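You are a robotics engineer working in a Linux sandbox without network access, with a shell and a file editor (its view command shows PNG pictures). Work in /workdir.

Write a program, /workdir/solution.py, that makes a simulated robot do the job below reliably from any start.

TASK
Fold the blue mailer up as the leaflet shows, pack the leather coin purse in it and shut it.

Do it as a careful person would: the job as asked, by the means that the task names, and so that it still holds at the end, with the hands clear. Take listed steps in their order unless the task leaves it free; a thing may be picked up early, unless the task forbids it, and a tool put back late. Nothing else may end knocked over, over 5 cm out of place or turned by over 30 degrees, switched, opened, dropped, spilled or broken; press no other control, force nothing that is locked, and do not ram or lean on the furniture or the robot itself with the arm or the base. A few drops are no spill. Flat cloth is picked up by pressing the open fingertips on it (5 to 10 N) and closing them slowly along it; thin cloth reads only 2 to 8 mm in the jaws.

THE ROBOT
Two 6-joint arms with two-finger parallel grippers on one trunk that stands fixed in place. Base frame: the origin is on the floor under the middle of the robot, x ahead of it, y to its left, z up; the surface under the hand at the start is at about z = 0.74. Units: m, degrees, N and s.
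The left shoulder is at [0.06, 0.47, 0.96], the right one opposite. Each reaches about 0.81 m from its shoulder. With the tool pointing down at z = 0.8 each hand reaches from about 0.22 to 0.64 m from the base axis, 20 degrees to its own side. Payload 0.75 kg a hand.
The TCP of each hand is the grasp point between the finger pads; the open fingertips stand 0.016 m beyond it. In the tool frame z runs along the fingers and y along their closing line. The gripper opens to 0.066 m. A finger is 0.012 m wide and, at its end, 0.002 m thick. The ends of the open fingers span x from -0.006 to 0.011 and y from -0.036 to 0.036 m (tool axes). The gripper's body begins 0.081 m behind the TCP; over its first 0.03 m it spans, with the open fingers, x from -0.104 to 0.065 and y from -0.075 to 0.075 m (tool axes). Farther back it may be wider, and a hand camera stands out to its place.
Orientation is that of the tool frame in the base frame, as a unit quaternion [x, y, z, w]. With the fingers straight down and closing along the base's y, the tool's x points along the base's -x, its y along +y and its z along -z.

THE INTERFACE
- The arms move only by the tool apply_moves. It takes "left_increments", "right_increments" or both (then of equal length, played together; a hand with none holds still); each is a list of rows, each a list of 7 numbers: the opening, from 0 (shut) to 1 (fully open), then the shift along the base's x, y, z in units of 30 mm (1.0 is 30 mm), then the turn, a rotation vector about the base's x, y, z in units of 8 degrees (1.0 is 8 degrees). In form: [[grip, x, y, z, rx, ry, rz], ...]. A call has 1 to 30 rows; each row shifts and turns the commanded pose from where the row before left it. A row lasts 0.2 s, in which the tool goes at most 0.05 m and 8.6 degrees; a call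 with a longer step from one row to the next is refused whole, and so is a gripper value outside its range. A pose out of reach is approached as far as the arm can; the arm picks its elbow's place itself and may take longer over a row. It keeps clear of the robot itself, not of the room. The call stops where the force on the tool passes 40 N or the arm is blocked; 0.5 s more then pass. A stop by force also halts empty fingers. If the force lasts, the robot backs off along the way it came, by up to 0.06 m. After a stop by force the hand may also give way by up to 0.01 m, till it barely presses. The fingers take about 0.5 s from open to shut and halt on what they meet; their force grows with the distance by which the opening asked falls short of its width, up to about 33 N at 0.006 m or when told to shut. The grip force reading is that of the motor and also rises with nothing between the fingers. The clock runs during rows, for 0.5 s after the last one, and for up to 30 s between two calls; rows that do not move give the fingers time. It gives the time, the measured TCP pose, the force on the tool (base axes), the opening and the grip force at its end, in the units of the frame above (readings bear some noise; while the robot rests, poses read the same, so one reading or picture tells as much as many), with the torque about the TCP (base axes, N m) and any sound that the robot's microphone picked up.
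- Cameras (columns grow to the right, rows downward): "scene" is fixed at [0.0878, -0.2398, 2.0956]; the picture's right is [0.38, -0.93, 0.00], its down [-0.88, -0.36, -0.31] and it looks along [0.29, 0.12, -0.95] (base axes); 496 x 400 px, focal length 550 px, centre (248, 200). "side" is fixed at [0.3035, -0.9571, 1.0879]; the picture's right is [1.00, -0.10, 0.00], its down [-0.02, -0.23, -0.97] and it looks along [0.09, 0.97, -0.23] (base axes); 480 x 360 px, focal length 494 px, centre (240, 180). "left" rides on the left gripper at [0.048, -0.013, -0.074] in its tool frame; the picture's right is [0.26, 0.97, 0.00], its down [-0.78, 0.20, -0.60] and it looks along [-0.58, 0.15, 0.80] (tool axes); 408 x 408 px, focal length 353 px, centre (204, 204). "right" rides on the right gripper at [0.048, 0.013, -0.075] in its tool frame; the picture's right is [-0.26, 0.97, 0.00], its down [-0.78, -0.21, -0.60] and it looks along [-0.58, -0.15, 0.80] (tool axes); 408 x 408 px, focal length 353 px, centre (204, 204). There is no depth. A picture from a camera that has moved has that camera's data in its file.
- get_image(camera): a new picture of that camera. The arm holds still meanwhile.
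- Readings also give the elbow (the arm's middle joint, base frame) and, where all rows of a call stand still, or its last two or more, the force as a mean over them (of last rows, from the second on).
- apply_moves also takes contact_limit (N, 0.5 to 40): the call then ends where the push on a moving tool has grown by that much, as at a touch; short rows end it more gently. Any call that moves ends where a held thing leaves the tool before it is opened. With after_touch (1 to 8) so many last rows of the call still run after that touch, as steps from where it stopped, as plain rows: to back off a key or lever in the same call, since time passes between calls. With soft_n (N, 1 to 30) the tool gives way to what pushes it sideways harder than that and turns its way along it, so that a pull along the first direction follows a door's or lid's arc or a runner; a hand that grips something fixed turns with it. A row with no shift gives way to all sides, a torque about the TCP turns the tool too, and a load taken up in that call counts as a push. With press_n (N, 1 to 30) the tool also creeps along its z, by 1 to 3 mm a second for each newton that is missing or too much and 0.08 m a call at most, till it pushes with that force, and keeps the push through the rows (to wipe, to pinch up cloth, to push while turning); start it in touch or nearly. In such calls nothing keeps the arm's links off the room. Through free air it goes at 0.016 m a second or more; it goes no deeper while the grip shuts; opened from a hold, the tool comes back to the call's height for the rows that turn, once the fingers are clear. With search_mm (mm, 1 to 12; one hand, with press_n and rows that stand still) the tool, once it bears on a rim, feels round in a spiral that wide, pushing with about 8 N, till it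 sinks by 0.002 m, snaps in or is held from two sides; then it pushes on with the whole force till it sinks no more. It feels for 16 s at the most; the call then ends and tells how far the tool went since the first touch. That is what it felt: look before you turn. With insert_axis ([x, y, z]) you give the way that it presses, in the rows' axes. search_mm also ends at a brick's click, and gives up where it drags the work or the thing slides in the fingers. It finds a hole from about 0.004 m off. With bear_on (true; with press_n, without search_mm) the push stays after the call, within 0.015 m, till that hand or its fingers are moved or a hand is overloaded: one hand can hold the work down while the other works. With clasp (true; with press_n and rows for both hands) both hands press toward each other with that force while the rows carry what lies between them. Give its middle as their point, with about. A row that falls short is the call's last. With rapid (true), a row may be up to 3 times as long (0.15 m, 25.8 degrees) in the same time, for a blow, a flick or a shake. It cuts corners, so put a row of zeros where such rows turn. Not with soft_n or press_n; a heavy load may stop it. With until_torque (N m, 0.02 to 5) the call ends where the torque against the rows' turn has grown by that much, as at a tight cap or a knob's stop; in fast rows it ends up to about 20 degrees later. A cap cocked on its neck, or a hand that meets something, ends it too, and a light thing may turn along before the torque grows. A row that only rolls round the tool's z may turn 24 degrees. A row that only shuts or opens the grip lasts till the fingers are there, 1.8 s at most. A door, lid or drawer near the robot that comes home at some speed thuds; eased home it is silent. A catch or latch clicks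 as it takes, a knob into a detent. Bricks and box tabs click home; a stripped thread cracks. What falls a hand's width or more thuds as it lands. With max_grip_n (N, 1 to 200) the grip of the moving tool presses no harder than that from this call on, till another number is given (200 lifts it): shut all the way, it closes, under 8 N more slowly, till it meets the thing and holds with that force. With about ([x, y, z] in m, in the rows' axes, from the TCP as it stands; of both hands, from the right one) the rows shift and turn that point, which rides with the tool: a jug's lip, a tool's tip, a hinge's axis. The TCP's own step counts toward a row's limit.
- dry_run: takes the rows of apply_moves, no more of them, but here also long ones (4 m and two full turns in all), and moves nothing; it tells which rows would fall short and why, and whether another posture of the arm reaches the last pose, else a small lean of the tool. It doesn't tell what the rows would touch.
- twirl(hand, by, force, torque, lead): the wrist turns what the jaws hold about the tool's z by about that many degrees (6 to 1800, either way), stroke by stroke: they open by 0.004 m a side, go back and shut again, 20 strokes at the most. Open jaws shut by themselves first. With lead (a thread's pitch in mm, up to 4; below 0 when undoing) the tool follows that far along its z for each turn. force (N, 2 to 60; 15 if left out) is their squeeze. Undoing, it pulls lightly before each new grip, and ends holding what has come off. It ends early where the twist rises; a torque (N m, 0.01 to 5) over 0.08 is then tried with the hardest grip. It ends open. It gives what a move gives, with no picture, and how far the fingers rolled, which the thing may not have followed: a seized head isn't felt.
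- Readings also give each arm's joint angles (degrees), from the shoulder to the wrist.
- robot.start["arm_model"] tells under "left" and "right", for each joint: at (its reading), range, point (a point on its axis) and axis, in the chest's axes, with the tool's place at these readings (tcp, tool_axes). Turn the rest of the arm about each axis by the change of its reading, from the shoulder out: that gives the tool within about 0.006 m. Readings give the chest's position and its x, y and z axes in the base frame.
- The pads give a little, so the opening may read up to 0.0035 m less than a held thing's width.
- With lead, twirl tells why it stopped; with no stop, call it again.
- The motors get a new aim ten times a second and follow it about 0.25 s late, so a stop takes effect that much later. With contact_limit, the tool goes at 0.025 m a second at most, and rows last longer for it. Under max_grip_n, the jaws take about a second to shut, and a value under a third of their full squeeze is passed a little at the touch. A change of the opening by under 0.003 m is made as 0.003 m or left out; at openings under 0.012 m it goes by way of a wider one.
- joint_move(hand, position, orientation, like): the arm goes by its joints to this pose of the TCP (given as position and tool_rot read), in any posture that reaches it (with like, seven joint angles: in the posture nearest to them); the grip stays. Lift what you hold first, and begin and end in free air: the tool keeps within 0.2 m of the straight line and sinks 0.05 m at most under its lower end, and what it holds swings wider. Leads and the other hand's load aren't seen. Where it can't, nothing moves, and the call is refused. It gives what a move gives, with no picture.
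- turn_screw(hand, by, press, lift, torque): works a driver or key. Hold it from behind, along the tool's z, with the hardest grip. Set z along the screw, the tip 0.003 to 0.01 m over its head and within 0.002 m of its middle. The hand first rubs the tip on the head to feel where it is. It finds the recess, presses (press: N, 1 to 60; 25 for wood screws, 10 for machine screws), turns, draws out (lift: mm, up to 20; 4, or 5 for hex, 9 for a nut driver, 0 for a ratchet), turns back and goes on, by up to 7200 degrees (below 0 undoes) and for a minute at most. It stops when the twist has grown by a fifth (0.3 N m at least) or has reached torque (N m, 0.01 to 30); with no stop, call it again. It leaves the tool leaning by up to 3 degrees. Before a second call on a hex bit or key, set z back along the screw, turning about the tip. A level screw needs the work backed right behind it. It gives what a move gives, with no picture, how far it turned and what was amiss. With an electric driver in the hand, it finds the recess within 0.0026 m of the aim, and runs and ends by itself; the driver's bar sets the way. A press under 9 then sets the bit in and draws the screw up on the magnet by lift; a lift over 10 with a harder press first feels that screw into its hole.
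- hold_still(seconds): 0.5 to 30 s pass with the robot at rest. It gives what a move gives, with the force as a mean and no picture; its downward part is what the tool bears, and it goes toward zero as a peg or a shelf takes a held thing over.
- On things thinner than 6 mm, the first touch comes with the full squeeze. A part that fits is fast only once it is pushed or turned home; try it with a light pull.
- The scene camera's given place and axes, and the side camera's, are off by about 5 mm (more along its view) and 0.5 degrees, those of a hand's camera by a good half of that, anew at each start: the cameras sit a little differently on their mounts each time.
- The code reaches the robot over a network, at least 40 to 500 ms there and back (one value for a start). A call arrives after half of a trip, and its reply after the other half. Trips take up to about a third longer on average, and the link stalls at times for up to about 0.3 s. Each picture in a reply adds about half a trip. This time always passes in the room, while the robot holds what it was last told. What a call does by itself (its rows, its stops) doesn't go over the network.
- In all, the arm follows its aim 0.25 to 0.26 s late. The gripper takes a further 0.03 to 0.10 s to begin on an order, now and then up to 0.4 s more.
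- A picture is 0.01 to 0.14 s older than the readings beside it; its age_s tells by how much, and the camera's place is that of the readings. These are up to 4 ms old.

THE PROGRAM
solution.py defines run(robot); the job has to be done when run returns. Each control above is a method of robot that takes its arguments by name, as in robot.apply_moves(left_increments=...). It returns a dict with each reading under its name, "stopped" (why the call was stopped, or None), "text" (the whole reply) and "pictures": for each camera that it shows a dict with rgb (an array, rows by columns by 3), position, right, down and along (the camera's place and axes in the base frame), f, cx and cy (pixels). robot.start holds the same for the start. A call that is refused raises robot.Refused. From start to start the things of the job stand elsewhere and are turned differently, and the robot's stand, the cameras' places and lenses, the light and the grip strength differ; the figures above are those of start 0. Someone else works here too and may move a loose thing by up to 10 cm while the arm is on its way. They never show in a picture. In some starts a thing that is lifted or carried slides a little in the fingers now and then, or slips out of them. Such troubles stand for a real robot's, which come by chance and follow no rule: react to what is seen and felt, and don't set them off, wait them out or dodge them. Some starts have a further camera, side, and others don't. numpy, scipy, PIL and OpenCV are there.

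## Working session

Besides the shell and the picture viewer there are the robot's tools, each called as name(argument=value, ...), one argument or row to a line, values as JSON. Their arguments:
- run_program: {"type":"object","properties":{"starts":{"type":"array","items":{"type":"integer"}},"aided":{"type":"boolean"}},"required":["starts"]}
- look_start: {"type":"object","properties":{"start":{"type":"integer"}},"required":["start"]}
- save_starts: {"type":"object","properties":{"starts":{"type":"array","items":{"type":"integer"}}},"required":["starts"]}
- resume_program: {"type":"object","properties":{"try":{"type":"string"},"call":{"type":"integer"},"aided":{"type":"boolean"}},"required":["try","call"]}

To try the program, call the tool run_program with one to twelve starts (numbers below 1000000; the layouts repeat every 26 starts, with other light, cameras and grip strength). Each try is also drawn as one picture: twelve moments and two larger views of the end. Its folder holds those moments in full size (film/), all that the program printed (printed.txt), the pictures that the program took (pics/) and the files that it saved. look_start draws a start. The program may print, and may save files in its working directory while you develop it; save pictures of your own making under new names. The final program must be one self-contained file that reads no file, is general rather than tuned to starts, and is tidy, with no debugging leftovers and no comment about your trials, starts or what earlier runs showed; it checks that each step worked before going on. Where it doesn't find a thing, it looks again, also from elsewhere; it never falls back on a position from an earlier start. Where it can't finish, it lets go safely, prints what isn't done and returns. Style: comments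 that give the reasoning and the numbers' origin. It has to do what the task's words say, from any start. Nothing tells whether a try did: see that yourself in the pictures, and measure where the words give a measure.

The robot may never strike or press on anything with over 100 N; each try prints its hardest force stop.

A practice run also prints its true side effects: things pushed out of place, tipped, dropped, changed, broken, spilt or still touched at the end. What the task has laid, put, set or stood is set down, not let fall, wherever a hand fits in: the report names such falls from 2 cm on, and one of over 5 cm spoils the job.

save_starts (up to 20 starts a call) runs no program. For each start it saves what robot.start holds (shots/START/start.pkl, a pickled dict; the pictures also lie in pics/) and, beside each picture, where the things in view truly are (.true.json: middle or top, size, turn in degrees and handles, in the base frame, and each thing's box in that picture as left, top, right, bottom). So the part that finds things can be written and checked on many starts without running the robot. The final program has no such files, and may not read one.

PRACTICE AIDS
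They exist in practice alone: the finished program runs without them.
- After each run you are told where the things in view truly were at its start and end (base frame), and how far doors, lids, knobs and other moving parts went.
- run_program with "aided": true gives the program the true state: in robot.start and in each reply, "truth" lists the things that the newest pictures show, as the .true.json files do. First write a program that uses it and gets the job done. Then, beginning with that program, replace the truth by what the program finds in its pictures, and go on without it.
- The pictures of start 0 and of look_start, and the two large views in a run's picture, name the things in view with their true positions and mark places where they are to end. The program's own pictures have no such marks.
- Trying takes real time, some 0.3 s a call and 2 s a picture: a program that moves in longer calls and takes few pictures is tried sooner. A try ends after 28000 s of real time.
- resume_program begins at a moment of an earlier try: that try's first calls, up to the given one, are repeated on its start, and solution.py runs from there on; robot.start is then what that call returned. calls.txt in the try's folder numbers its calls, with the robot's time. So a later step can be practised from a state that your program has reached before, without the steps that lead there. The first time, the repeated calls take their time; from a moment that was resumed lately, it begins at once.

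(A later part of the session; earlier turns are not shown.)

```bash
cd /workdir; cat src/a_arm.py src/d_moves.py
```

```text
import re
from copy import copy
from functools import lru_cache, partial
from itertools import product

import cv2
import numpy as np
from scipy.optimize import least_squares
from scipy.spatial import ConvexHull
from scipy.spatial.transform import Rotation

# ---------------------------------------------------------------- the arms
HANDS = ("left", "right")
OTHER = {"left": "right", "right": "left"}
SIDE = {"left": -1, "right": 1}       # the end of the mailer that each hand is nearer to
UP = np.array([0.0, 0.0, 1.0])
TABLE = 740.0                         # the given height of the work surface
PLATE = (188.0, 960.0)                # the robot's base plate: it keeps its hands out of x and z below these
OPEN = 66.0                           # the jaws' widest gap
TIP = np.array([5.0, 0.0, 16.0])      # middle of the shut fingertips, tool frame; all poses here are of this point
# The hand cameras' places and lines of sight in the tool frame, as given.
CAMERA = {"left": np.array([48.0, -13, -74]), "right": np.array([48.0, 13, -75])}
CAMERA_AXIS = {"left": np.array([-0.58, 0.15, 0.8]), "right": np.array([-0.58, -0.15, 0.8])}
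JOINTS = [0, 1, 3, 4, 5, 6]           # the third of the seven joint readings never changes
# The joints are soft, so the hand stops up to a centimetre short of its command. These figures, from the
# shoulder out, are fitted to the gap between commanded and read poses; they leave about 2 mm of it.
STIFFNESS = np.array([150.0, 280.0, 280.0, 25.0, 80.0, 25.0])    # N m per radian, against a push at the hand
SAG = np.array([0, 0.19, 0.15, 0.7, 0.5, 0])                     # degrees per N m of the links' weight
FRICTION = np.array([0.18, 0.43, 0.45, 0.14, 0.26, 0.2])         # degrees by which a turning joint trails
FRICTION_PER_LOAD = np.array([0, 0.12, 0, 0, 0, 0])              # and so much more per N m of that weight


class Failed(Exception):
    """A step did not go as planned."""


def unit(v):
    v = np.asarray(v, float)
    return v / np.linalg.norm(v)


def turn(vector):
    """The matrix for a rotation vector."""
    return cv2.Rodrigues(np.asarray(vector, float))[0]


def rotvec(matrix):
    return Rotation.from_matrix(matrix).as_rotvec()


def axes(z, x_hint):
    """Tool orientation with the fingers along z and the camera's side towards x_hint."""
    z = unit(z)
    x = unit(np.asarray(x_hint, float) - z * (z @ x_hint))
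    return np.column_stack([x, np.cross(z, x), z])


def sind(a):
    return np.sin(np.radians(a))


def cosd(a):
    return np.cos(np.radians(a))


class Arm:
    """One arm: its kinematics, where it truly is, and what it has to be told to get somewhere.

    q holds the joint readings and aim the readings that are wanted; offset makes either of them true
    angles. command is the pose that the robot has been told, which the rows change step by step."""

    def __init__(self, start, name):
        self.name = name
        model = start["arm_model"][name]
        chest = np.array([0.0, 0.0, start["chest position"][2]]) * 1000
        self.q_model = np.radians(model["at"])[JOINTS]
        self.points = np.array(model["point"])[JOINTS] * 1000 + chest
        self.axes = np.array([unit(model["axis"][j]) for j in JOINTS])
        self.limits = np.radians(model["range"])[JOINTS]
        self.tool = Rotation.from_matrix(np.array(model["tool_axes"]).T).as_matrix()
        self.tip = np.array(model["tcp"]) * 1000 + chest + self.tool @ TIP
        self.offset = np.zeros(6)     # true joint angles minus the read ones
        self.mount = np.zeros(6)      # how the camera sits off its given place: a shift and a turn
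        self.read(start)
        self.forget_command()
        self.gap = OPEN

    def forward(self, q, jacobian=False):
        """The fingertips' place and orientation. With the Jacobian, self.joints gets the joints' places."""
        R, t = np.eye(3), np.zeros(3)
        points, directions = np.zeros((6, 3)), np.zeros((6, 3))
        for j in range(6):
            points[j], directions[j] = R @ self.points[j] + t, R @ self.axes[j]
            R = R @ turn(self.axes[j] * (q[j] - self.q_model[j]))
            t = points[j] - R @ self.points[j]
        p, R = R @ self.tip + t, R @ self.tool
        if jacobian:
            self.joints = points
            return p, R, np.vstack([np.cross(directions, p - points).T, directions.T])
        return p, R

    def inverse(self, p, R, q):
        """The joint angles near q for a pose, by damped least squares. Turns count as at 200 mm, the hand's length."""
        scale = np.array([1, 1, 1, 200, 200, 200.0])
        q = q.copy()
        for _ in range(60):
            p1, R1, J = self.forward(q, True)
            error = np.r_[p - p1, rotvec(R @ R1.T)] * scale
            if np.abs(error).max() < 0.01:
                break
            J = J * scale[:, None]
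            step = np.linalg.solve(J.T @ J + 4 * np.eye(6), J.T @ error)
            q += step * min(1, 0.3 / np.abs(step).max())
        return q

    def solve(self, p, R):
        """True joint angles for a pose, with the wrist bent the way that keeps it off its limits."""
        bearing = np.arctan2(p[1] - self.points[0][1], p[0] - self.points[0][0])
        q = self.q_model.copy()
        q[0] += np.sign(self.axes[0][2]) * (bearing - np.arctan2(*(self.tip - self.points[0])[1::-1]))
        p0, R0 = self.forward(q)
        for t in (0.33, 0.67, 1):
            q = self.inverse(p0 + t * (p - p0), turn(t * rotvec(R @ R0.T)) @ R0, q)
        if q[4] < 0:
            q = q * (1, 1, 1, 1, -1, 1) + (0, 0, 0, np.pi, 0, np.pi)
        q[3:] = (q[3:] + np.pi) % (2 * np.pi) - np.pi
        return q

    def reaches(self, p, R, bend=18):
        """Whether a pose can be held with no joint at its limit and with the wrist and the elbow both bent.
        Near a straight wrist, or one more than 585 mm from the shoulder, the arm stops following its rows."""
        q = self.solve(p, R)
        tip = self.forward(q, True)[0]
        inside = ((q > self.limits[:, 0] + 0.05) & (q < self.limits[:, 1] - 0.05)).all()
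        bent = q[4] > np.radians(bend) and np.linalg.norm(self.joints[4] - self.joints[1]) < 585
        return inside and bent and np.linalg.norm(tip - p) < 1

    def placed(self, q, p):
        """The joint angles that bring the fingertips to p with the wrist joints left as they are."""
        q = q.copy()
        for _ in range(12):
            tip, _, J = self.forward(q, True)
            if np.abs(p - tip).max() < 0.05:
                break
            step = np.linalg.solve(J[:3, :3].T @ J[:3, :3] + 100 * np.eye(3), J[:3, :3].T @ (p - tip))
            q[:3] += step * min(1, 0.3 / np.abs(step).max())
        return q

    def route(self, q0, q1):
        """Poses on a straight line between two postures. The wrist joints turn evenly, so that the wrist
        neither stretches out on the way nor meets its limits."""
        p0, p1 = self.forward(q0)[0], self.forward(q1)[0]
        n = int(max(1, np.ceil(np.linalg.norm(p1 - p0) / 25), np.ceil(np.degrees(np.abs(q1 - q0).max()) / 7)))
        return [self.forward(self.placed(q0 + (q1 - q0) * t, p0 + (p1 - p0) * t)) for t in np.arange(1, n + 1) / n]

    def read(self, reply):
        # The joints are read to 0.1 degrees only; the tool's pose gives them more finely.
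        R = Rotation.from_quat(reply[self.name + "_tool_rot"]).as_matrix()
        p = np.array(reply[self.name + "_position"]) * 1000 + R @ TIP
        self.q = self.inverse(p, R, np.radians(reply[self.name + "_joint angles"])[JOINTS])
        self.width = reply[self.name + "_width"] * 1000

    def forget_command(self):
        """Start afresh: no push, and no knowledge of which way each joint last turned."""
        self.way, self.push = np.zeros(6), np.zeros(3)
        self.guess_command()

    def guess_command(self):
        """A stop, or a row that falls short, leaves the command at whatever holds the arm where it got to."""
        self.aim, self.anchor, self.exact = self.q.copy(), self.q.copy(), False
        self.command = self.forward(self.aim + self.lead())

    def pose(self):
        """Where the fingertips truly are."""
        return self.forward(self.q + self.offset)

    def goal(self):
        """Where they are meant to be."""
        return self.forward(self.aim + self.offset)

    def lead(self):
        """How far the command has to lead the joints: their sag under gravity, friction and push."""
        _, R, J = self.forward(self.aim, True)
        shoulder, elbow, wrist = self.joints[[1, 2, 4]]
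        # Upper arm, forearm and hand: centre, nominal mass in kg, and how many joints carry it.
        links = ((shoulder + elbow) / 2, 0.8, 2), ((elbow + wrist) / 2, 0.75, 3), (wrist + 90 * R[:, 2], 0.75, 6)
        load = np.zeros(6)
        for centre, kg, n in links:
            load[:n] += (np.cross(centre - self.joints, -9.81e-3 * kg * UP) * J[3:].T).sum(1)[:n]
        drag = FRICTION + FRICTION_PER_LOAD * np.abs(load)
        return np.radians(self.way * drag - SAG * load) + J[:3].T @ self.push / 1000 / STIFFNESS

    def row(self, p, R, gap, push):
        """The row that brings the true fingertips to (p, R), pushing there with this force. The force is set
        through the joints' stiffness, since friction swamps its reading."""
        self.push = push
        self.aim = self.inverse(p, R, self.aim + self.offset) - self.offset
        # Play of 0.05 degrees keeps the lead from flipping on a joint that barely moves.
        play = np.radians(0.05)
        moved = np.abs(self.aim - self.anchor) > play
        self.way[moved] = np.sign(self.aim - self.anchor)[moved]
        self.anchor = np.clip(self.anchor, self.aim - play, self.aim + play)
        p1, R1 = self.forward(self.aim + self.lead())
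        p0, R0 = self.command
        shift, spin = (p1 - R1 @ TIP) - (p0 - R0 @ TIP), np.degrees(rotvec(R1 @ R0.T))
        # A row may go 50 mm and 8.6 degrees; what is cut off here is made up in the next one.
        scale = min(1, 49 / (np.linalg.norm(shift) + 1e-9), 8.5 / (np.linalg.norm(spin) + 1e-9))
        # The robot counts in 0.1 mm and 0.01 degrees; rounding here keeps both sums alike.
        shift, spin = np.round(shift * scale, 1), np.round(spin * scale, 2)
        R1 = turn(np.radians(spin)) @ R0
        self.command = (p0 - R0 @ TIP + shift + R1 @ TIP, R1)
        self.gap = gap
        return [float(v) for v in (gap / OPEN, *shift / 30, *spin / 8)]


def glide(start, end, step):
    """Evenly spaced (tip, orientation, gap, push) from start, exclusive, to end; 7.5 degrees apart at most."""
    (p0, R0, _, f0), (p1, R1, gap, f1) = start, end
    spin = rotvec(R1 @ R0.T)
    n = int(max(1, np.ceil(np.linalg.norm(p1 - p0) / step), np.ceil(np.degrees(np.linalg.norm(spin)) / 7.5)))
    return [(p0 + (p1 - p0) * k / n, turn(spin * k / n) @ R0, gap, f0 + (f1 - f0) * k / n) for k in range(1, n + 1)]


class Rig:
    """Both arms, and all calls that move them."""

    def __init__(self, robot):
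        self.robot = robot
        self.arm = {h: Arm(robot.start, h) for h in HANDS}
        self.clicks = 0               # how often a tab has been heard to go home

    def path(self, hand, stops, step):
        """One pose for each row. What a stop leaves out or gives as None stays as it was."""
        arm = self.arm[hand]
        last, rows = (*arm.goal(), arm.gap, arm.push), []
        for stop in stops:
            stop = tuple(stop) + (None,) * (4 - len(stop))
            stop = (np.asarray(stop[0], float),) + tuple(b if a is None else a for a, b in zip(stop[1:], last[1:]))
            rows += glide(last, stop, step)
            last = stop
        return rows

    def move(self, step=20.0, wait=0, touch=None, carrying=False, **stops):
        """Take the hands through their lists of (tip[, orientation[, gap[, push]]]), by step mm a row,
        then stand still for so many rows. Raises Failed where the robot stops short."""
        paths = {h: self.path(h, s, step) for h, s in stops.items()}
        n = max(map(len, paths.values())) + wait
        done = 0
        while done < n:
            batch = range(done, min(n, done + 30))
            args = {h + "_increments": [self.arm[h].row(*path[min(k, len(path) - 1)]) for k in batch]
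                    for h, path in paths.items()}
            if touch:
                args["contact_limit"] = touch
            reply = self.robot.apply_moves(**args)
            for arm in self.arm.values():
                arm.read(reply)
            done = batch.stop
            self.clicks += "click" in reply["text"]
            stopped = reply["stopped"]
            if stopped:
                # A stop resets the command of both arms, so one that was holding has to press anew.
                for h, arm in self.arm.items():
                    paths.setdefault(h, [(*arm.goal(), arm.gap, arm.push)])
                    arm.forget_command()
                if carrying or "left the tool" not in stopped:
                    raise Failed("the move was " + stopped)
                # A flap that folds away between the jaws counts as a slip, too: go on from that row.
                row = re.search(r"row (\d+)", stopped)
                done = min(n - 1, batch.start + int(row[1])) if row else batch.start
            for h in paths:
                if h + " hand out of reach" in reply["text"]:
                    self.arm[h].guess_command()
                    raise Failed(f"the {h} hand could not reach")

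    def jump(self, hand, p, R):
        """A move by the joints. Unlike rows it sets the command outright, so afterwards that is known exactly."""
        arm = self.arm[hand]
        aim = arm.inverse(p, R, arm.q + arm.offset) - arm.offset
        p1, R1 = arm.forward(aim)
        position, quaternion = np.round((p1 - R1 @ TIP) / 1000, 4), Rotation.from_matrix(R1).as_quat()
        arm.read(self.robot.joint_move(hand=hand, position=position.tolist(), orientation=quaternion.tolist()))
        arm.forget_command()
        arm.command, arm.exact = (position * 1000 + R1 @ TIP, R1), True

    def picture(self, camera):
        return self.robot.get_image(camera=camera)["pictures"][camera]


# ---------------------------------------------------------------- getting about and looking
def leaning(yaw, hand, lean, towards=0.0, roll=0.0):
    """The hand leans from upright towards its own side (0) or the robot (90). Unrolled, its camera is
    on the low side; rolled by 90 it faces the robot and the fingers close along the lean."""
    s = SIDE[hand]
    d = np.array([s * cosd(towards), -sind(towards), 0])
    R = axes(-sind(lean) * d - cosd(lean) * UP, cosd(lean) * d - sind(lean) * UP)
    return turn(UP * np.radians(yaw)) @ R @ turn(UP * np.radians(s * roll))


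class Bench:
    """What is known of the table, and how to get about over it."""

    def __init__(self, robot):
        self.rig = Rig(robot)
        self.arm = self.rig.arm
        self.m = None                      # the mailer
        self.loose = set()                 # its creases that were worked since the last look
        self.purse = None                  # x, y and yaw, as last seen
        self.leaflet = np.zeros((0, 3))    # points along its foot
        self.holder = None                 # the hand that holds the mailer down
        self.scene_correction = np.eye(4)  # from the scene camera's given place to its true one

    def at(self, hand, u, v, z):
        """A point by the mailer: u towards this hand's side, z above the table."""
        return self.m.at(SIDE[hand] * u, v, z - 1)

    def tilt(self, hand, lean, towards=0.0, roll=0.0):
        return leaning(self.m.yaw, hand, lean, towards, roll)

    def obstacles(self, hand):
        """Points on everything that this hand must not brush."""
        other = self.arm[OTHER[hand]]
        clouds = [hand_cloud(*other.goal(), other.gap)]
        # The leaflet leans back by about 35 degrees; to be safe it is taken to stand steeper than that.
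        clouds += [self.leaflet[::2] + (0.55 * z, 0, z) for z in range(0, 300, 12)]
        if self.m:
            clouds.append(self.m.cloud())
        if self.purse is not None:
            top = block(range(-52, 53, 8), range(-24, 25, 8), [24])
            clouds.append(top @ turn(UP * np.radians(self.purse[2])).T + (*self.purse[:2], TABLE))
        return np.vstack(clouds)

    def plan(self, hand, p, R, gap):
        """The shortest of some ways to a pose on which the hand keeps 10 mm clear of everything: straight,
        or by a point behind, above or outside of either end."""
        arm, cloud = self.arm[hand], self.obstacles(hand)
        q0, q1 = arm.aim + arm.offset, arm.solve(p, R)
        p0, R0 = arm.goal()
        out = np.array([0, -SIDE[hand], 0])
        ends = [(p0, clearance(cloud, p0, R0, arm.gap)), (p, clearance(cloud, p, R, gap))]

        def escapes(q, tip, R):
            shifts = -50 * R[:, 2], 60 * UP, -100 * R[:, 2], 130 * UP, 90 * out + 40 * UP, 150 * out + 80 * UP
            return [(0, q)] + [(np.linalg.norm(d), arm.placed(q, tip + d)) for d in shifts]

        def leg(a, b, width):
            return [(*pose, width) for pose in arm.route(a, b)] if a is not b else []

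        def needed(point):
            """Near its ends a way may be as tight as those ends are."""
            return min(10, *(c + 0.15 * np.linalg.norm(point - tip) - 1 for tip, c in ends))

        def room(stops):
            return min((clearance(cloud, *stop) - needed(stop[0]) for stop in stops), default=0)

        outs = [(cost, q, leg(q0, q, arm.gap)) for cost, q in escapes(q0, p0, R0)]
        ins = [(cost, q, leg(q, q1, gap)) for cost, q in escapes(q1, p, R)]
        outs, ins = ([way for way in ways if room(way[2]) >= 0] for ways in (outs, ins))
        best = (-np.inf, None)
        for first, last in sorted(product(outs, ins), key=lambda pair: pair[0][0] + pair[1][0]):
            middle = leg(first[1], last[1], gap)
            best = max(best, (room(middle), first[2] + middle + last[2]), key=lambda way: way[0])
            if best[0] >= 0:
                break
        if best[0] < -6:      # 4 mm are left then, twice the hand's error
            raise Failed(f"no free way for the {hand} hand")
        return best[1]

    def go(self, **goals):
        """Take hands through free air to (tip, orientation, gap)."""
        self.rig.move(step=40, **{hand: self.plan(hand, *goal[:3]) for hand, goal in goals.items()})

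    def rise(self, hand, *by):
        """Stop pushing and move off to these offsets: outward, towards the lid and up."""
        arm = self.arm[hand]
        arm.push = np.zeros(3)
        p = arm.goal()[0]
        self.rig.move(**{hand: [(p + self.m.frame()[0] @ (SIDE[hand] * u, v, z),) for u, v, z in by]})
        if hand == self.holder:
            self.holder = None

    def overlook(self, hand, x, y):
        """A pose out of the way, from which the hand's camera sees this spot from the side and above."""
        return np.array([np.clip(x, 300, 450), y - SIDE[hand] * 250, TABLE + 150]), leaning(-90, hand, 8), OPEN

    def settle(self, goals):
        """Go to these poses unless the hands are about there, and use the rest to learn their commands anew."""
        goals = {h: goal for h, goal in goals.items()
                 if np.linalg.norm(goal[0] - self.arm[h].goal()[0]) > 25 or self.arm[h].gap < OPEN}
        if goals:
            self.go(**goals)
        for hand, arm in self.arm.items():
            if hand != self.holder and not arm.exact:
                self.rig.jump(hand, *arm.goal())

    def aside(self):
        """Both hands out of the scene camera's view of the work."""
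        self.settle({h: (np.array([330.0, -SIDE[h] * 420, TABLE + 220]), leaning(-90, h, 8), OPEN) for h in HANDS})

    def view(self, camera):
        picture, arm = self.rig.picture(camera), self.arm.get(camera)
        return View(picture, hand_correction(arm, arm.q, arm.offset, arm.mount) if arm else self.scene_correction)

    def look(self):
        """Withdraw the free hands and see how the mailer stands. Returns how far it has moved."""
        free = [h for h in HANDS if h != self.holder]
        x, y, _ = (self.m.at(0, -51, 0) + self.m.at(0, 198, 0, "lid")) / 2
        self.settle({h: self.overlook(h, x - 20, y) for h in free})
        return self.update([self.view(camera) for camera in ("scene", *free)])

    def update(self, views):
        before = self.m.at(0, 0, 0)
        self.m, edges = track(self.m, views, sorted(self.loose))
        if edges < 40:      # about as much outline as one long side of the box
            raise Failed("the mailer is not seen where it was")
        self.loose = set()
        return np.linalg.norm(self.m.at(0, 0, 0) - before)

    def find_blank(self):
        """Find the flat blank anywhere in reach, in the scene camera's picture or, failing that, in a hand's."""
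        self.aside()
        middle, shape = np.array([380.0, 0]), mailer_shape(Mailer(0, 0, 0))
        for camera in ("scene", "scene", *HANDS):
            if camera in HANDS:
                self.settle({camera: self.overlook(camera, *middle)})
            view = self.view(camera)
            if camera == "scene":
                self.leaflet = leaflet_foot(view)
            *pose, share = locate(view, view.card, shape, middle, 330, np.arange(-270, 90, 5), 5)
            if share > 0.45:
                blank = Mailer(*pose)
                fit(blank, [view], {}, (0.01, 0.001), (5, 3, 2))
                return blank
        raise Failed("the mailer was not found")

    def viewpoints(self, hand, count):
        """Poses that show the blank from postures as unlike each other as can be, in the order of a short tour."""
        arm, cloud, poses, postures = self.arm[hand], self.obstacles(hand), [], []
        for lean, towards, roll, distance in product((0, 18, 36, 52), (-30, 10, 50), range(-90, 91, 45), (260, 330)):
            R = leaning(-90, hand, lean, towards, roll)
            axis = R @ CAMERA_AXIS[hand]
            p = self.m.at(0, 45, 0) - distance * axis - R @ (CAMERA[hand] - TIP)
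            # The arm is not gauged yet, so it keeps well off everything.
            if axis[2] < -0.5 and p[2] > TABLE + 75 and arm.reaches(p, R, 25) and clearance(cloud, p, R, OPEN) > 23:
                poses.append((p, R, OPEN))
                postures.append(arm.solve(p, R) * (2, 2, 2, 1, 1.5, 0.7))      # the inner joints move the hand most
        apart = np.linalg.norm(np.array(postures)[:, None] - postures, axis=2)
        chosen = [int(apart.sum(1).argmax())]
        while len(chosen) < min(count, len(poses)):
            chosen.append(int(apart[chosen].min(0).argmax()))
        tour = [chosen.pop(0)]
        while chosen:
            tour.append(chosen.pop(int(apart[tour[-1], chosen].argmin())))
        return [poses[k] for k in tour]

    def sight(self, hand):
        """Ten pictures of the blank, of which each gives six measures of the arm's twelve unknowns."""
        sightings = []
        for pose in self.viewpoints(hand, 10):
            self.go(**{hand: pose})
            view = self.view(hand)
            information = register(self.m, view)
            if information is not None:
                sightings.append((hand, self.arm[hand].q.copy(), view, information))
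        self.aside()
        return sightings

    def survey(self):
        """Find the blank and use it as a gauge: the hands are read up to 20 mm from where they are, and
        the folds need about 2 mm."""
        for hand, arm in self.arm.items():
            self.rig.jump(hand, *arm.pose())
        self.m = self.find_blank()
        for _ in range(3):
            before, sightings = self.m, [self.sight(hand) for hand in HANDS]
            self.m = self.find_blank()
            # The sightings are of use only if nobody has moved the blank meanwhile, and if they agree.
            moved = sum(np.linalg.norm(self.m.at(0, v, 0) - before.at(0, v, 0)) for v in (0, 150))
            if moved < 5 and min(map(len, sightings)) >= 5:
                motion, misfit = adjust(self.arm, sum(sightings, []), before.at(0, 0, 0))
                self.note("gauged %d %s" % (len(misfit), misfit.round(1)))
                if np.median(misfit) < 2.5:
                    break
        else:
            raise Failed("the arms could not be gauged on the blank")
        x, y, *_ = motion @ (*before.at(0, 0, 0), 1)
        self.m = Mailer(x, y, before.yaw + np.degrees(rotvec(motion[:3, :3])[2]))
        # The blank, now placed for the hands, in turn gauges the scene camera.
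        view = self.view("scene")
        view.place = motion @ view.place
        fit(self.m.copy(), [view], {}, (8, 0.5), (4, 3, 2, 2), (1e-3,) * 3)
        self.scene_correction = view.place @ np.linalg.inv(view.given)
        self.leaflet = leaflet_foot(view)

    def in_box(self, point):
        """(u, v) of a point on the table."""
        return (np.asarray(point[:2]) - (self.m.x, self.m.y)) @ self.m.frame()[0][:2, :2]

    def at_box(self, point):
        """Whether a purse with its middle here is in the finished box or may lean on it."""
        return bool(self.m.firm) and (np.abs(self.in_box(point)) < (150, 80)).all()

    def spot_purse(self, camera, near, reach):
        """The purse's x, y and yaw, or None where under a third of it is seen. Coarsely first, then to 1 mm."""
        view = self.view(camera)
        attitudes = product(range(-180, 0, 6), [0])
        x, y, (yaw, _), _ = locate(view, view.orange, purse_shape, np.array(near[:2]), reach, attitudes, 3)
        tilts, reach = ((-30, 0, 30), 24) if self.at_box((x, y)) else ([0], 10)
        attitudes = product(yaw + np.arange(-9, 10, 1.5), tilts)
        x, y, (yaw, _), share = locate(view, view.orange, purse_shape, np.array([x, y]), reach, attitudes, 1)
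        self.note("purse %s %s %.2f" % (camera, np.round([x, y, yaw]), share))
        return np.array([x, y, yaw]) if share > 0.3 else None

    def find_purse(self):
        """Look closely where the scene camera shows the purse or where it just was, then all over the
        part of the table that the right hand reaches."""
        hints = [self.spot_purse("scene", (460, -130), 330), self.purse]
        if hints[0] is not None and self.at_box(hints[0]):
            # From the side, the box's walls would hide it.
            self.purse = hints[0]
            return self.purse
        sweep = [(450, -150), (450, -330), (330, -250), (450, 30)]
        for x, y in [hint[:2] for hint in hints if hint is not None] + sweep:
            self.settle({"right": self.overlook("right", x, y)})
            found = self.spot_purse("right", (x, y), 170)
            if found is not None:
                self.purse = found
                return found
        raise Failed("the purse was not found")

    def back_off(self):
        """After a mishap: let go and draw the hands back the way their fingers point."""
        self.holder = None
        for hand, arm in self.arm.items():
            arm.forget_command()
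            p, R = arm.goal()
            if p[2] > TABLE + 120 and clearance(self.obstacles(hand), p, R, arm.gap) > 23:
                continue
            # The jaws open only a little, since they may be inside the box.
            gap = min(OPEN, max(arm.gap, arm.width + 12))
            for stops in ([(p + 2 * UP, R, gap)] * 3, [(p - 70 * R[:, 2] + 5 * UP,)]):
                try:
                    self.rig.move(step=10, **{hand: stops})
                except (Failed, self.rig.robot.Refused):
                    arm.forget_command()
```

```bash
cd /workdir; cat src/dev.py src/dev2.py go.sh src/z_main.py; cat mont.py | head -30
```

```text
# ---------------- development only
import pickle, os, sys
np.set_printoptions(suppress=True, linewidth=200, precision=1)
RESUME = None
def short(n):
    n = n.replace('blue mailer ', '').replace('lid wing', 'wing').replace('wall top', 'top').replace(' wall', '').replace(' flap', '')
    return {'blue mailer': 'base', 'leather coin purse': 'purse'}.get(n, n)
def load_log(name):
    L = []
    with open(f'/workdir/runs/{name}/log.pkl', 'rb') as f:
        while True:
            try: L.append(pickle.load(f))
            except EOFError: return L
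def key(r): return str(r["left_joint angles"] + r["right_joint angles"] if "left_joint angles" in r else [np.round(p["position"], 4).tolist() for p in r["pictures"].values()])
class Spy:
    def __init__(s, robot):
        s.robot = robot; s.start = robot.start; s.Refused = robot.Refused; s.n = 0; s.ex = None; s.truth = {}; s.fresh = []
        s.out = open('out.txt', 'w'); s.f = open('log.pkl', 'wb'); s.state = None; s.last = robot.start
        if robot.start.get('time_s', 9) > 1:      # resumed: find the saved state of that moment
            import glob
            for name in sorted(glob.glob('/workdir/runs/*/state*.key'))[::-1]:
                if open(name).read() == key(robot.start): break
            else: name = f'/workdir/runs/{RESUME[0]}/state{RESUME[1]}.key'
            s.state = pickle.load(open(name[:-3] + 'pkl', 'rb')); s.n = int(re.search(r'state(\d+)', name)[1]); s.say('resumed', name)
            s.start = s.state['start']; s.truth = s.state['truth']
        pickle.dump(s.start, s.f); s.see(robot.start)
    def see(s, r):
        for t in r.get('truth', []): s.truth[short(t['name'])] = t
        if 'truth' in r: s.fresh = [short(t['name']) for t in r['truth']]
    def __getattr__(s, name):
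        def f(**kw):
            try: r = getattr(s.robot, name)(**kw)
            except s.robot.Refused as e: r = dict(refused=str(e))
            s.n += 1
            if 'rig' in s.__dict__: r['arms'] = {h: (a.aim.copy(), a.way.copy(), a.push.copy(), a.lead()) for h, a in s.rig.arm.items()}
            pickle.dump((s.n, name, kw, r), s.f); s.f.flush()
            if 'refused' in r: s.say('REFUSED', name, r['refused'][:200]); raise s.robot.Refused(r['refused'])
            s.see(r); s.last = r if name != 'get_image' else {**s.last, **r}; s.lastkey = r
            if name != 'get_image':
                ex = [l for l in r['text'].split('\n') if l and not l.startswith(('left_', 'right_', 'time_s', 'chest', 'stops so far', 'every row')) and 'joints allow a turn' not in l]
                if ex and ex != s.ex: s.say('TEXT', str(ex)[:200])
                s.ex = ex
            return r
        return f
    def say(s, *a): print(s.n, *a, file=s.out, flush=True)
    def angles(s):
        ab = lambda n: ''.join(w[0] for w in n.split()).upper() if ' ' in n else n
        return ' '.join(f"{ab(n)}={t['now']:.0f}{'' if n in s.fresh else '?'}" for n, t in sorted(s.truth.items()) if 'now' in t and s.changed(n, t['now']))
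    def changed(s, n, a):
        shown = s.__dict__.setdefault('shown', {})
        if abs(shown.get(n, 0) - a) >= 1.5: shown[n] = a; return True
    def mailer(s, old=None):
        b = s.truth['base']; m = Mailer(b['centre'][0] * 1000, b['centre'][1] * 1000, b['yaw'])
        if old and 'base' not in s.fresh: m.x, m.y, m.yaw = old.x, old.y, old.yaw
        for n in m.fold:
            if n in s.truth: m.fold[n] = s.truth[n]['now']
        N = [n for n in m.fold if n in s.fresh]
        def chain(n): return [] if n == 'base' else chain(PANELS[n][0]) + [n]
        H = sorted({a for n in N for a in chain(n) if a not in s.fresh})
        x0 = np.array([m.x, m.y, m.yaw] + [m.fold[n] for n in H], float)
        def res(x):
            m.x, m.y, m.yaw = x[:3]; m.fold.update(zip(H, x[3:])); r = list(0.03 * (x - x0))
            for n in N:
                u, v = PANELS[n][1]; v = v or {'front ear': -74.9, 'back ear': 74.9, 'wing': 148.5}.get(n.split(' ', 1)[-1], 0)
                r += list(m.at(u, v, 0, n) - np.array(s.truth[n]['pivot']) * 1000)
                if 'inner' in n: r += list(m.at(np.sign(u) * 163, 0, 0, n) - np.array(s.truth[n]['centre']) * 1000)
            return np.array(r)
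        if len(N) >= 4 and not b.get('tilt', 0) > 3:
            x = x0.copy()
            for _ in range(6):
                r = res(x); x = x - np.linalg.lstsq(np.array([(res(x + e * .01) - r) / .01 for e in np.eye(len(x))]).T, r, rcond=None)[0]
            res(x)
            for n in H:
                if n in s.truth: s.truth[n] = dict(s.truth[n], now=m.fold[n])
        return m
RESCUE = True
class X(Job):
    """job with logging; the truth only checks (and, with RESCUE, repairs) what the pictures gave"""
    def __init__(s, robot):
        s.sp = Spy(robot); Job.__init__(s, s.sp); s.sp.rig = s.rig; s.tm = None; s.aided = 'truth' in robot.start; s.lf = open('looks.pkl', 'wb'); s.k = 0
        if s.sp.state:
            st = s.sp.state
            for h in HANDS: s.arm[h].__dict__.update(st['arm'][h])
            s.__dict__.update(st['job']); s.m = Mailer(0, 0, 0); s.m.__dict__.update(st['m']); s.rig.clicks = st['clicks']
    def true(s):
        s.raw = s.sp.mailer(s.__dict__.get('raw')); t = s.raw.copy()
        if 'gauge' not in s.__dict__: s.gauge = (s.m.yaw - t.yaw, np.array([t.x, t.y, 0]), np.array([s.m.x, s.m.y, 0])); s.sp.say('gauge', s.gauge[0], s.gauge[2] - s.gauge[1])
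        t.x, t.y, _ = turn(UP * np.radians(s.gauge[0])) @ (np.array([t.x, t.y, 0]) - s.gauge[1]) + s.gauge[2]; t.yaw += s.gauge[0]
        return t
    def view(s, c):
        v = Job.view(s, c); v.cam = c; v.n = s.sp.n; v.place0 = v.place.copy(); return v
    def update(s, views):
        import time
        before, loose, t = s.m.copy(), sorted(s.loose), time.process_time()
        if s.aided: s.tm = s.true()
        pickle.dump(dict(views=[(v.cam, v.n, v.place0) for v in views], before=before.__dict__, loose=loose, truth=s.tm and s.tm.__dict__, fresh=s.sp.fresh, holder=s.holder), s.lf); s.lf.flush()
        d = Job.update(s, views); m, tm = s.m, s.tm
        ab = lambda n: ''.join(w[0] for w in n.split()).upper() if ' ' in n else n
        if not s.aided:
            s.sp.say('look %.0f %.0f %.1f' % (m.x, m.y, m.yaw), ' '.join(f'{ab(n)}={a:.0f}' for n, a in m.fold.items() if abs(a) > 2.5)); return d
        e = np.array([m.x - tm.x, m.y - tm.y, m.yaw - tm.yaw]); bad = {n: m.fold[n] - tm.fold[n] for n in m.fold if abs(m.fold[n] - tm.fold[n]) > 3 and n not in m.firm and n.split()[-1] not in ('top', 'inner')}
        s.sp.say('look', e, ' '.join(f'{ab(n)}{a:+.0f}' for n, a in bad.items()), '|', s.sp.angles(), '%.1fs' % (time.process_time() - t))
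        if RESCUE and (np.hypot(*e[:2]) > 8 or max(map(abs, bad.values()), default=0) > 8):
            s.sp.say('RESCUE'); m.fold.update({n: tm.fold[n] for n in bad})
            if np.hypot(*e[:2]) > 8: m.x, m.y, m.yaw = tm.x, tm.y, tm.yaw
        return d
    def save(s):
        job = {k: v for k, v in s.__dict__.items() if k in ('loose', 'purse', 'leaflet', 'holder', 'scene_correction', 'places', 'clicked', 'k', 'gauge')}
        pickle.dump(dict(start=s.sp.start, truth=s.sp.truth, arm={h: s.arm[h].__dict__ for h in HANDS}, m=s.m.__dict__, job=job, clicks=s.rig.clicks), open(f'state{s.sp.n}.pkl', 'wb'))
        open(f'state{s.sp.n}.key', 'w').write(key(s.sp.__dict__.get('lastkey', s.sp.last)))
    def note(s, tag, h=None):
        txt = ''
        if h:
            a = s.arm[h]; B = s.m.frame()[0]
            txt = f"{h[0]} at {B.T @ (a.pose()[0] - s.m.at(0, 0, -1))} err {B.T @ (a.pose()[0] - a.goal()[0])} F {np.round(B.T @ np.array(s.sp.last[h + '_wrist_force']))} w{a.width:.1f} g{s.sp.last[h + '_grasp_force']:.0f}"
        if s.aided and h and 'gauge' in s.__dict__:
            m = s.true(); txt += ' ' + s.sp.angles() + ' | %.0f %.0f %.1f ' % (m.x, m.y, m.yaw) + str(s.sp.truth['base'].get('tilt') or '')
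        s.sp.say(tag, txt)

UNTIL = 99; FROM = None
def run(robot):
    j = X(robot)
    try:
        if not j.sp.state:
            j.prepare()
            j.sp.say('places', np.round(j.places).ravel(), *[np.r_[np.degrees(a.offset), a.mount[:3]] for a in j.arm.values()])
        steps = j.steps()
        if FROM is not None and j.sp.state: j.k = FROM
        while j.k < min(UNTIL, len(steps)):
            j.save(); j.sp.say('=====', j.k, steps[j.k][0], 't=%.0f' % j.sp.last.get('time_s', 0))
            j.achieve(*steps[j.k]); j.k += 1
        j.save(); j.sp.say('===== END', 't=%.0f' % j.sp.last.get('time_s', 0))
    except (Failed, robot.Refused) as e:
        j.sp.say('FAILED', e); j.rig.picture('scene')
    except Exception:
        import traceback; j.sp.say(traceback.format_exc())
cat src/a_arm.py src/b_model.py src/c_vision.py src/d_moves.py src/e_steps.py src/dev.py src/dev2.py > solution.py
for a in "$@"; do echo "$a" >> solution.py; done
python3 -m py_compile solution.py


def run(robot):
    job, undone = Job(robot), ["the mailer found, folded, packed and shut"]
    try:
        job.prepare()
        steps = job.steps()
        for k, step in enumerate(steps):
            undone = [name for name, *_ in steps[k:]]
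            job.achieve(*step)
        print("The mailer is folded, packed and shut.")
    except Exception as mishap:
        # Whatever the reason, the hands must not be left holding or pressing anything.
        print(f"Stopped: {mishap}. Not done: {'; '.join(undone)}.")
        job.back_off()
import sys,cv2,numpy as np
def mont(files,out,cols=4,scale=1.0,labels=None):
    ims=[cv2.imread(f) if isinstance(f,str) else f for f in files]
    ims=[cv2.resize(i,None,fx=scale,fy=scale,interpolation=cv2.INTER_CUBIC if scale>1 else cv2.INTER_AREA) for i in ims if i is not None]
    h=max(i.shape[0] for i in ims);w=max(i.shape[1] for i in ims)
    rows=(len(ims)+cols-1)//cols
    M=np.zeros((rows*h,cols*w,3),np.uint8)
    for k,i in enumerate(ims):
        r,c=divmod(k,cols);M[r*h:r*h+i.shape[0],c*w:c*w+i.shape[1]]=i
        if labels: cv2.putText(M,str(labels[k]),(c*w+4,r*h+16),0,0.5,(0,255,255),1)
    cv2.imwrite(out,M)
if __name__=='__main__':
    import os
    mont(sys.argv[4:],sys.argv[1],int(sys.argv[2]),float(sys.argv[3]),[os.path.basename(f)[:-4] for f in sys.argv[4:]])
```

```bash
cd /workdir; P=runs/073_start2621/pics; python3 mont.py v/a.png 4 0.9 $P/403_scene.png $P/404_left.png $P/405_right.png $P/410_scene.png $P/411_right.png $P/425_scene.png $P/426_left.png $P/427_right.png $P/434_scene.png $P/435_left.png $P/436_right.png $P/445_scene.png; ls runs/073_start2621/film
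```

```text
00_0s.png
01_80s.png
02_138s.png
03_227s.png
04_396s.png
05_495s.png
06_609s.png
07_717s.png
08_786s.png
09_832s.png
10_891s.png
11_943s.png
```

View /workdir/v/a.png

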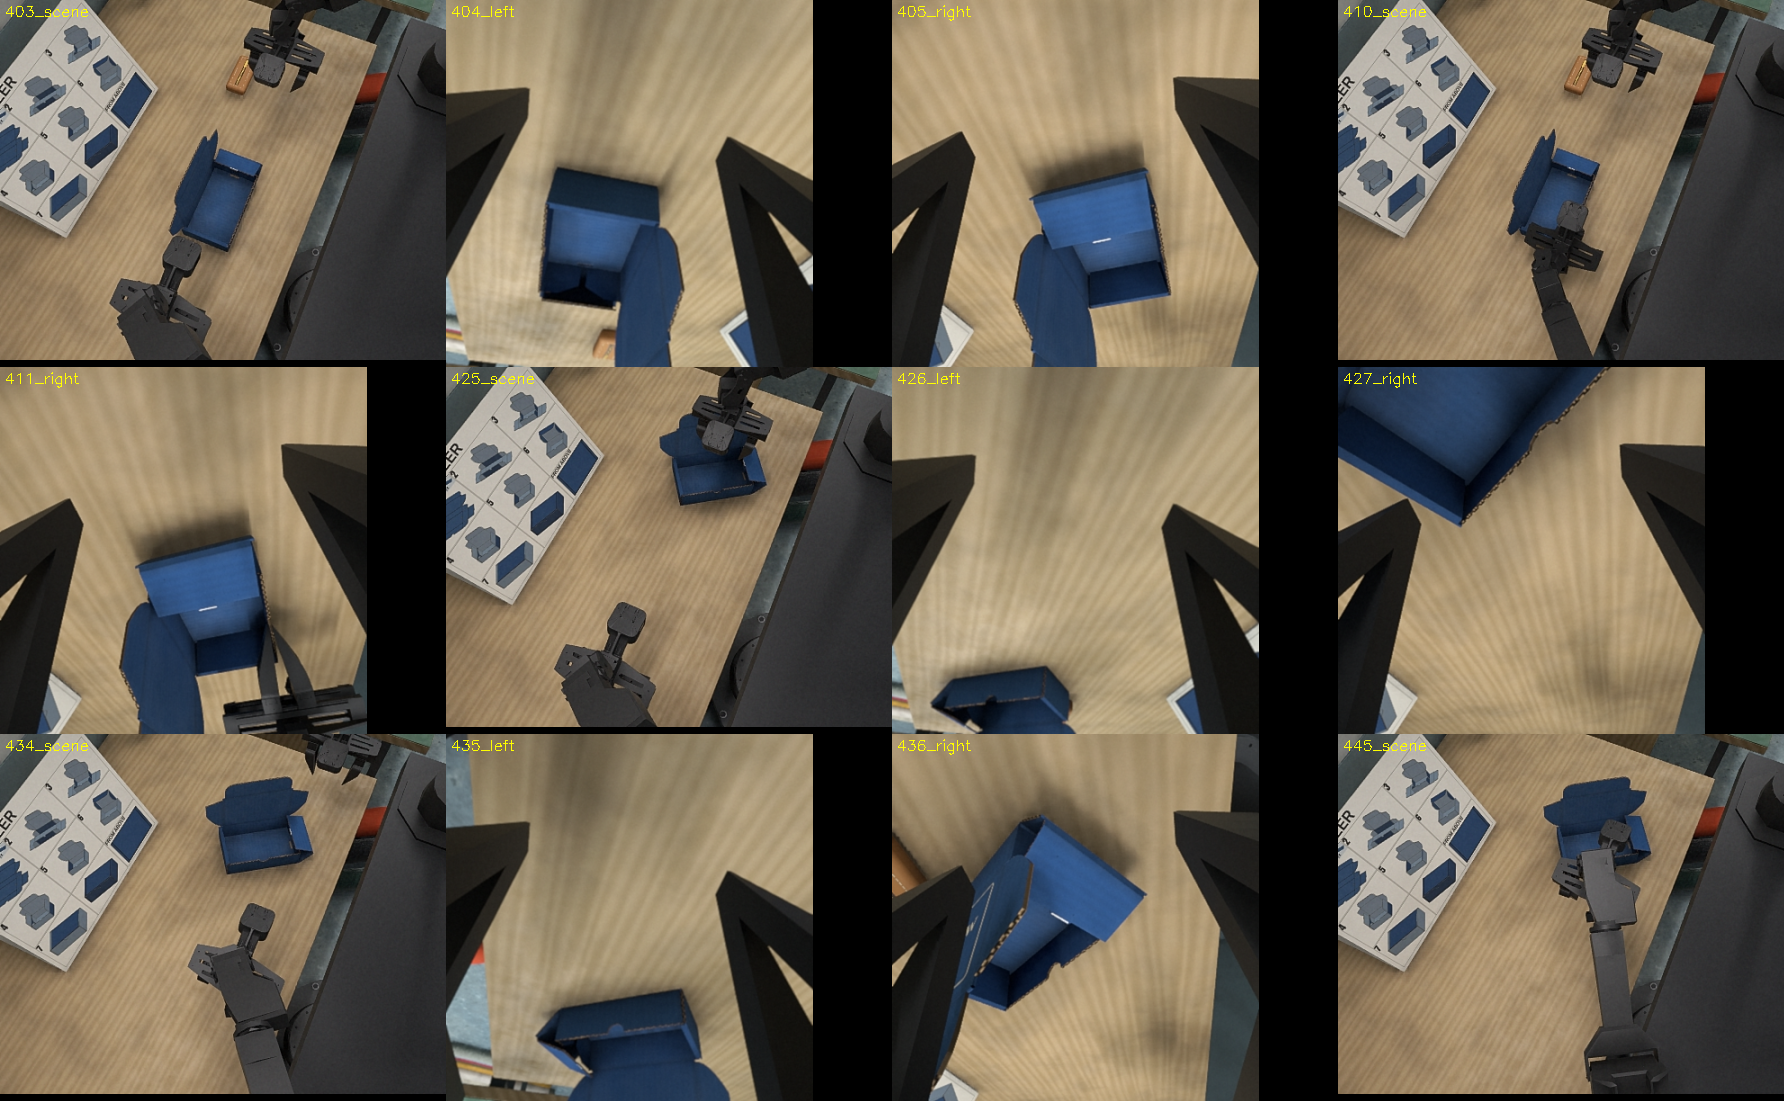

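```bash
cd /workdir; cp solution.py bak/solution_final_073.py; cat > probe.py <<'EOF'
def run(robot):
    s = robot.start
    print(s['text'][:1500])
    for cam in ('right', 'left', 'scene', 'side'):
        try:
            r = robot.get_image(camera=cam)
        except Exception as e:
            print(e); continue
        for t in r.get('truth', []):
            if cam == 'scene' or 'right' in t['name']:
                print(cam, t['name'], t.get('now'), t.get('centre'), t.get('yaw'), t.get('tilt'), t.get('pivot'))
EOF
cp probe.py solution.py
```

```text
(no output)
```

resume_program(
  try="073_start2621",
  call=379,
  aided=true,
)

```text
start 2621: the program ran to its end; ended at 857 s after 4 calls; force stops 0; side effects: pk mailer front is still touched; pk mailer right inner is still touched; picture: runs/074_start2621/film.png
truly, at the start (base frame, m): blue mailer middle [0.407, 0.065, 0.741], turned -110.0 degrees; leather coin purse middle [0.43, -0.26, 0.752], turned -58.0 degrees; blue mailer inside top [0.411, 0.064, 0.742], turned -110.0 degrees; blue mailer right inner wall middle [0.351, -0.089, 0.741], turned to 0.0 degrees (shut 90.0, open 0.0); blue mailer right wall top middle [0.36, -0.064, 0.741], turned to -0.0 degrees (shut 90.0, open 0.0); blue mailer right outer wall middle [0.369, -0.039, 0.741], turned to -0.0 degrees (shut 90.0, open 0.0); blue mailer front wall middle [0.337, 0.091, 0.741], turned to 0.0 degrees (shut 90.0, open 0.0); blue mailer right front ear middle [0.302, -0.01, 0.741], turned to -0.0 degrees (shut 90.0, open 0.0); blue mailer right back ear middle [0.44, -0.06, 0.741], turned to 0.0 degrees (shut 90.0, open 0.0); blue mailer left front ear middle [0.374, 0.19, 0.741], turned to -0.0 degrees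 (shut 90.0, open 0.0); blue mailer right lid wing middle [0.516, -0.074, 0.741], turned to 0.0 degrees (shut 90.0, open 0.0); blue mailer left outer wall middle [0.444, 0.17, 0.741], turned to -0.0 degrees (shut 90.0, open 0.0); blue mailer left wall top middle [0.453, 0.195, 0.741], turned to -0.0 degrees (shut 90.0, open 0.0); blue mailer back wall middle [0.477, 0.04, 0.741], turned to -0.0 degrees (shut 90.0, open 0.0); blue mailer left inner wall middle [0.462, 0.219, 0.741], turned to 0.0 degrees (shut 90.0, open 0.0); blue mailer left back ear middle [0.512, 0.14, 0.741], turned to 0.0 degrees (shut 90.0, open 0.0)
truly, at the end (base frame, m): blue mailer middle [0.412, -0.002, 0.741], turned -87.0 degrees; leather coin purse middle [0.504, -0.339, 0.752], turned -88.0 degrees; blue mailer inside top [0.416, -0.002, 0.742], turned -87.0 degrees; blue mailer right wall top middle [0.416, -0.086, 0.788], turned to 101.4 degrees (shut 90.0, open 0.0); blue mailer front wall middle [0.36, -0.005, 0.765], turned to 89.2 degrees (shut 90.0, open 0.0); blue mailer right inner wall middle [0.415, -0.075, 0.766], turned to 55.7 degrees (shut 90.0, open 0.0); blue mailer right outer wall middle [0.416, -0.089, 0.765], turned to 90.7 degrees (shut 90.0, open 0.0); blue mailer left front ear middle [0.378, 0.08, 0.764], turned to 89.4 degrees (shut 90.0, open 0.0); blue mailer left wall top middle [0.408, 0.082, 0.788], turned to 94.8 degrees (shut 90.0, open 0.0); blue mailer left outer wall middle [0.408, 0.085, 0.765], turned to 89.4 degrees (shut 90.0, open 0.0); blue mailer right lid wing middle [0.472, -0.094, 0.84], turned to 0.2 degrees (shut 90.0, open 0.0); blue mailer back wall middle [0.464, 0.0, 0.765], turned to 88.5 degrees (shut 90.0, open 0.0); blue mailer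 lid middle [0.467, 0.0, 0.838], turned to -1.9 degrees (shut 90.0, open 0.0); blue mailer left lid wing middle [0.462, 0.094, 0.84], turned to 1.2 degrees (shut 90.0, open 0.0); blue mailer tuck flap middle [0.471, 0.0, 0.909], turned to -0.0 degrees (shut 90.0, open 0.0); mailer leaflet middle [0.779, -0.012, 0.873], turned -91.0 degrees
truly, parts that move: blue mailer right inner wall turns from 90 (shut) to 0 (open) degrees: 0 at the start, 0 to 85.7 on the way, 55.7 at the end; blue mailer right wall top turns from 90 (shut) to 0 (open) degrees: -0 at the start, -0.1 to 101.4 on the way, 101.4 at the end; blue mailer right outer wall turns from 90 (shut) to 0 (open) degrees: -0 at the start, -0.1 to 90.8 on the way, 90.7 at the end; blue mailer front wall turns from 90 (shut) to 0 (open) degrees: 0 at the start, 0 to 144.2 on the way, 89.2 at the end; blue mailer right front ear turns from 90 (shut) to 0 (open) degrees: -0 at the start, -12.4 to 147.8 on the way, 93.5 at the end; blue mailer right back ear turns from 90 (shut) to 0 (open) degrees: 0 at the start, -9.6 to 154.5 on the way, 93.3 at the end; blue mailer left front ear turns from 90 (shut) to 0 (open) degrees: -0 at the start, -12.4 to 153.3 on the way, 89.4 at the end; blue mailer right lid wing turns from 90 (shut) to 0 (open) degrees: 0 at the start, 0 to 0.2 on the way, 0.2 at the end
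1]
right blue mailer right back ear 93.5 [0.446, -0.084, 0.764] None None [0.468, -0.084, 0.766]
right blue mailer right lid wing 0.2 [0.472, -0.094, 0.84] None None [0.471, -0.077, 0.837]
left blue mailer right wall top 101.4 [0.416, -0.086, 0.788] None None [0.416, -0.089, 0.789]
left blue mailer right inner wall 55.7 [0.415, -0.075, 0.766] None None [0.416, -0.083, 0.787]
left blue mailer right front ear 93.6 [0.386, -0.087, 0.764] None None [0.364, -0.089, 0.766]
left blue mailer right outer wall 90.7 [0.416, -0.089, 0.765] None None [0.416, -0.089, 0.741]
left blue mailer right back ear 93.4 [0.446, -0.084, 0.764] None None [0.468, -0.084, 0.766]
left blue mailer right lid wing 0.2 [0.472, -0.094, 0.84] None None [0.471, -0.077, 0.837]
scene blue mailer None [0.412, -0.002, 0.741] -87.0 0 None
scene leather coin purse None [0.504, -0.339, 0.752] -88.0 0 None
scene blue mailer inside None None -87.0 None None
scene blue mailer right wall top 101.4 [0.416, -0.086, 0.788] None None [0.416, -0.089, 0.789]
scene blue mailer front wall 89.2 [0.36, -0.005, 0.765] None None [0.361, -0.005, 0.741]
scene blue mailer right inner wall 55.7 [0.415, -0.075, 0.766] None None [0.416, -0.083, 0.787]
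scene blue mailer right front ear 93.5 [0.386, -0.087, 0.764] None None [0.364, -0.089, 0.766]
scene blue mailer right outer wall 90.7 [0.416, -0.089, 0.765] None None [0.416, -0.089, 0.741]
scene blue mailer left front ear 89.4 [0.378, 0.08, 0.764] None None [0.356, 0.079, 0.766]
scene blue mailer right back ear 93.3 [0.446, -0.084, 0.764] None None [0.468, -0.084, 0.766]
scene blue mailer left inner wall 84.3 [0.408, 0.079, 0.765] None None [0.408, 0.079, 0.788]
scene blue mailer left wall top 94.8 [0.408, 0.082, 0.788] None None [0.408, 0.085, 0.789]
scene blue mailer left outer wall 89.4 [0.408, 0.085, 0.765] None None [0.408, 0.084, 0.741]
scene blue mailer right lid wing 0.2 [0.472, -0.094, 0.84] None None [0.471, -0.077, 0.837]
scene blue mailer left back ear 89.4 [0.438, 0.083, 0.764] None None [0.46, 0.084, 0.766]
scene blue mailer back wall 88.5 [0.464, 0.0, 0.765] None None [0.463, 0.0, 0.741]
side blue mailer right wall top 101.4 [0.416, -0.086, 0.788] None None [0.416, -0.089, 0.789]
side blue mailer right inner wall 55.7 [0.415, -0.075, 0.766] None None [0.416, -0.083, 0.787]
side blue mailer right outer wall 90.7 [0.416, -0.089, 0.765] None None [0.416, -0.089, 0.741]
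side blue mailer right lid wing 0.2 [0.472, -0.094, 0.84] None None [0.471, -0.077, 0.837]
```

```bash
cd /workdir; head -22 runs/074_start2621/printed.txt | cut -c1-200; P=runs/074_start2621/pics; ls $P | tail -8; python3 mont.py v/a.png 2 1.6 $(ls $P/*.png | tail -4)
```

```text
time_s: 855.7
left_position: [0.3646, 0.0336, 0.7853]
left_tool_rot: [0.649, 0.649, -0.273, 0.289]
left_wrist_force: [-0.6, 0.8, 14.4]
left_moment: [-0.12, 0.06, -0.09]
left_width: 0.0019
left_grasp_force: 22.5
left_joint angles: [44.1, 38.4, 0.0, 103.5, 88.6, 30.5, -123.7]
left_elbow: [0.227, 0.308, 1.158]
right_position: [0.3925, -0.0693, 0.8056]
right_tool_rot: [0.995, -0.086, -0.004, -0.058]
right_wrist_force: [-13.4, -12.3, 22.7]
right_moment: [-0.18, -0.16, -0.15]
right_width: 0.0266
right_grasp_force: 0.9
right_joint angles: [48.7, 40.5, 0.0, 78.4, 5.1, 56.0, -124.1]
right_elbow: [0.2191, -0.2901, 1.1488]
right joints allow a turn about the tool's z of: [300.0, -50.0]
chest position: [-0.0005, 0.0, 0.9601]
chest axes: [[1.0, 0.0, 0.0006], [0.0, 1.0, 0.0], [-0.0006, 0.0, 1.0]]
right blue mailer right wall top 101.4 [0.416, -0.086, 0.788] None None [0.416, -0.089, 0.789]
right blue mailer right inner wall 55.8 [0.415, -0.075, 0.766] None None [0.416, -0.083, 0.787]
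429_right.json
429_right.png
430_left.json
430_left.png
431_scene.json
431_scene.png
432_side.json
432_side.png
```

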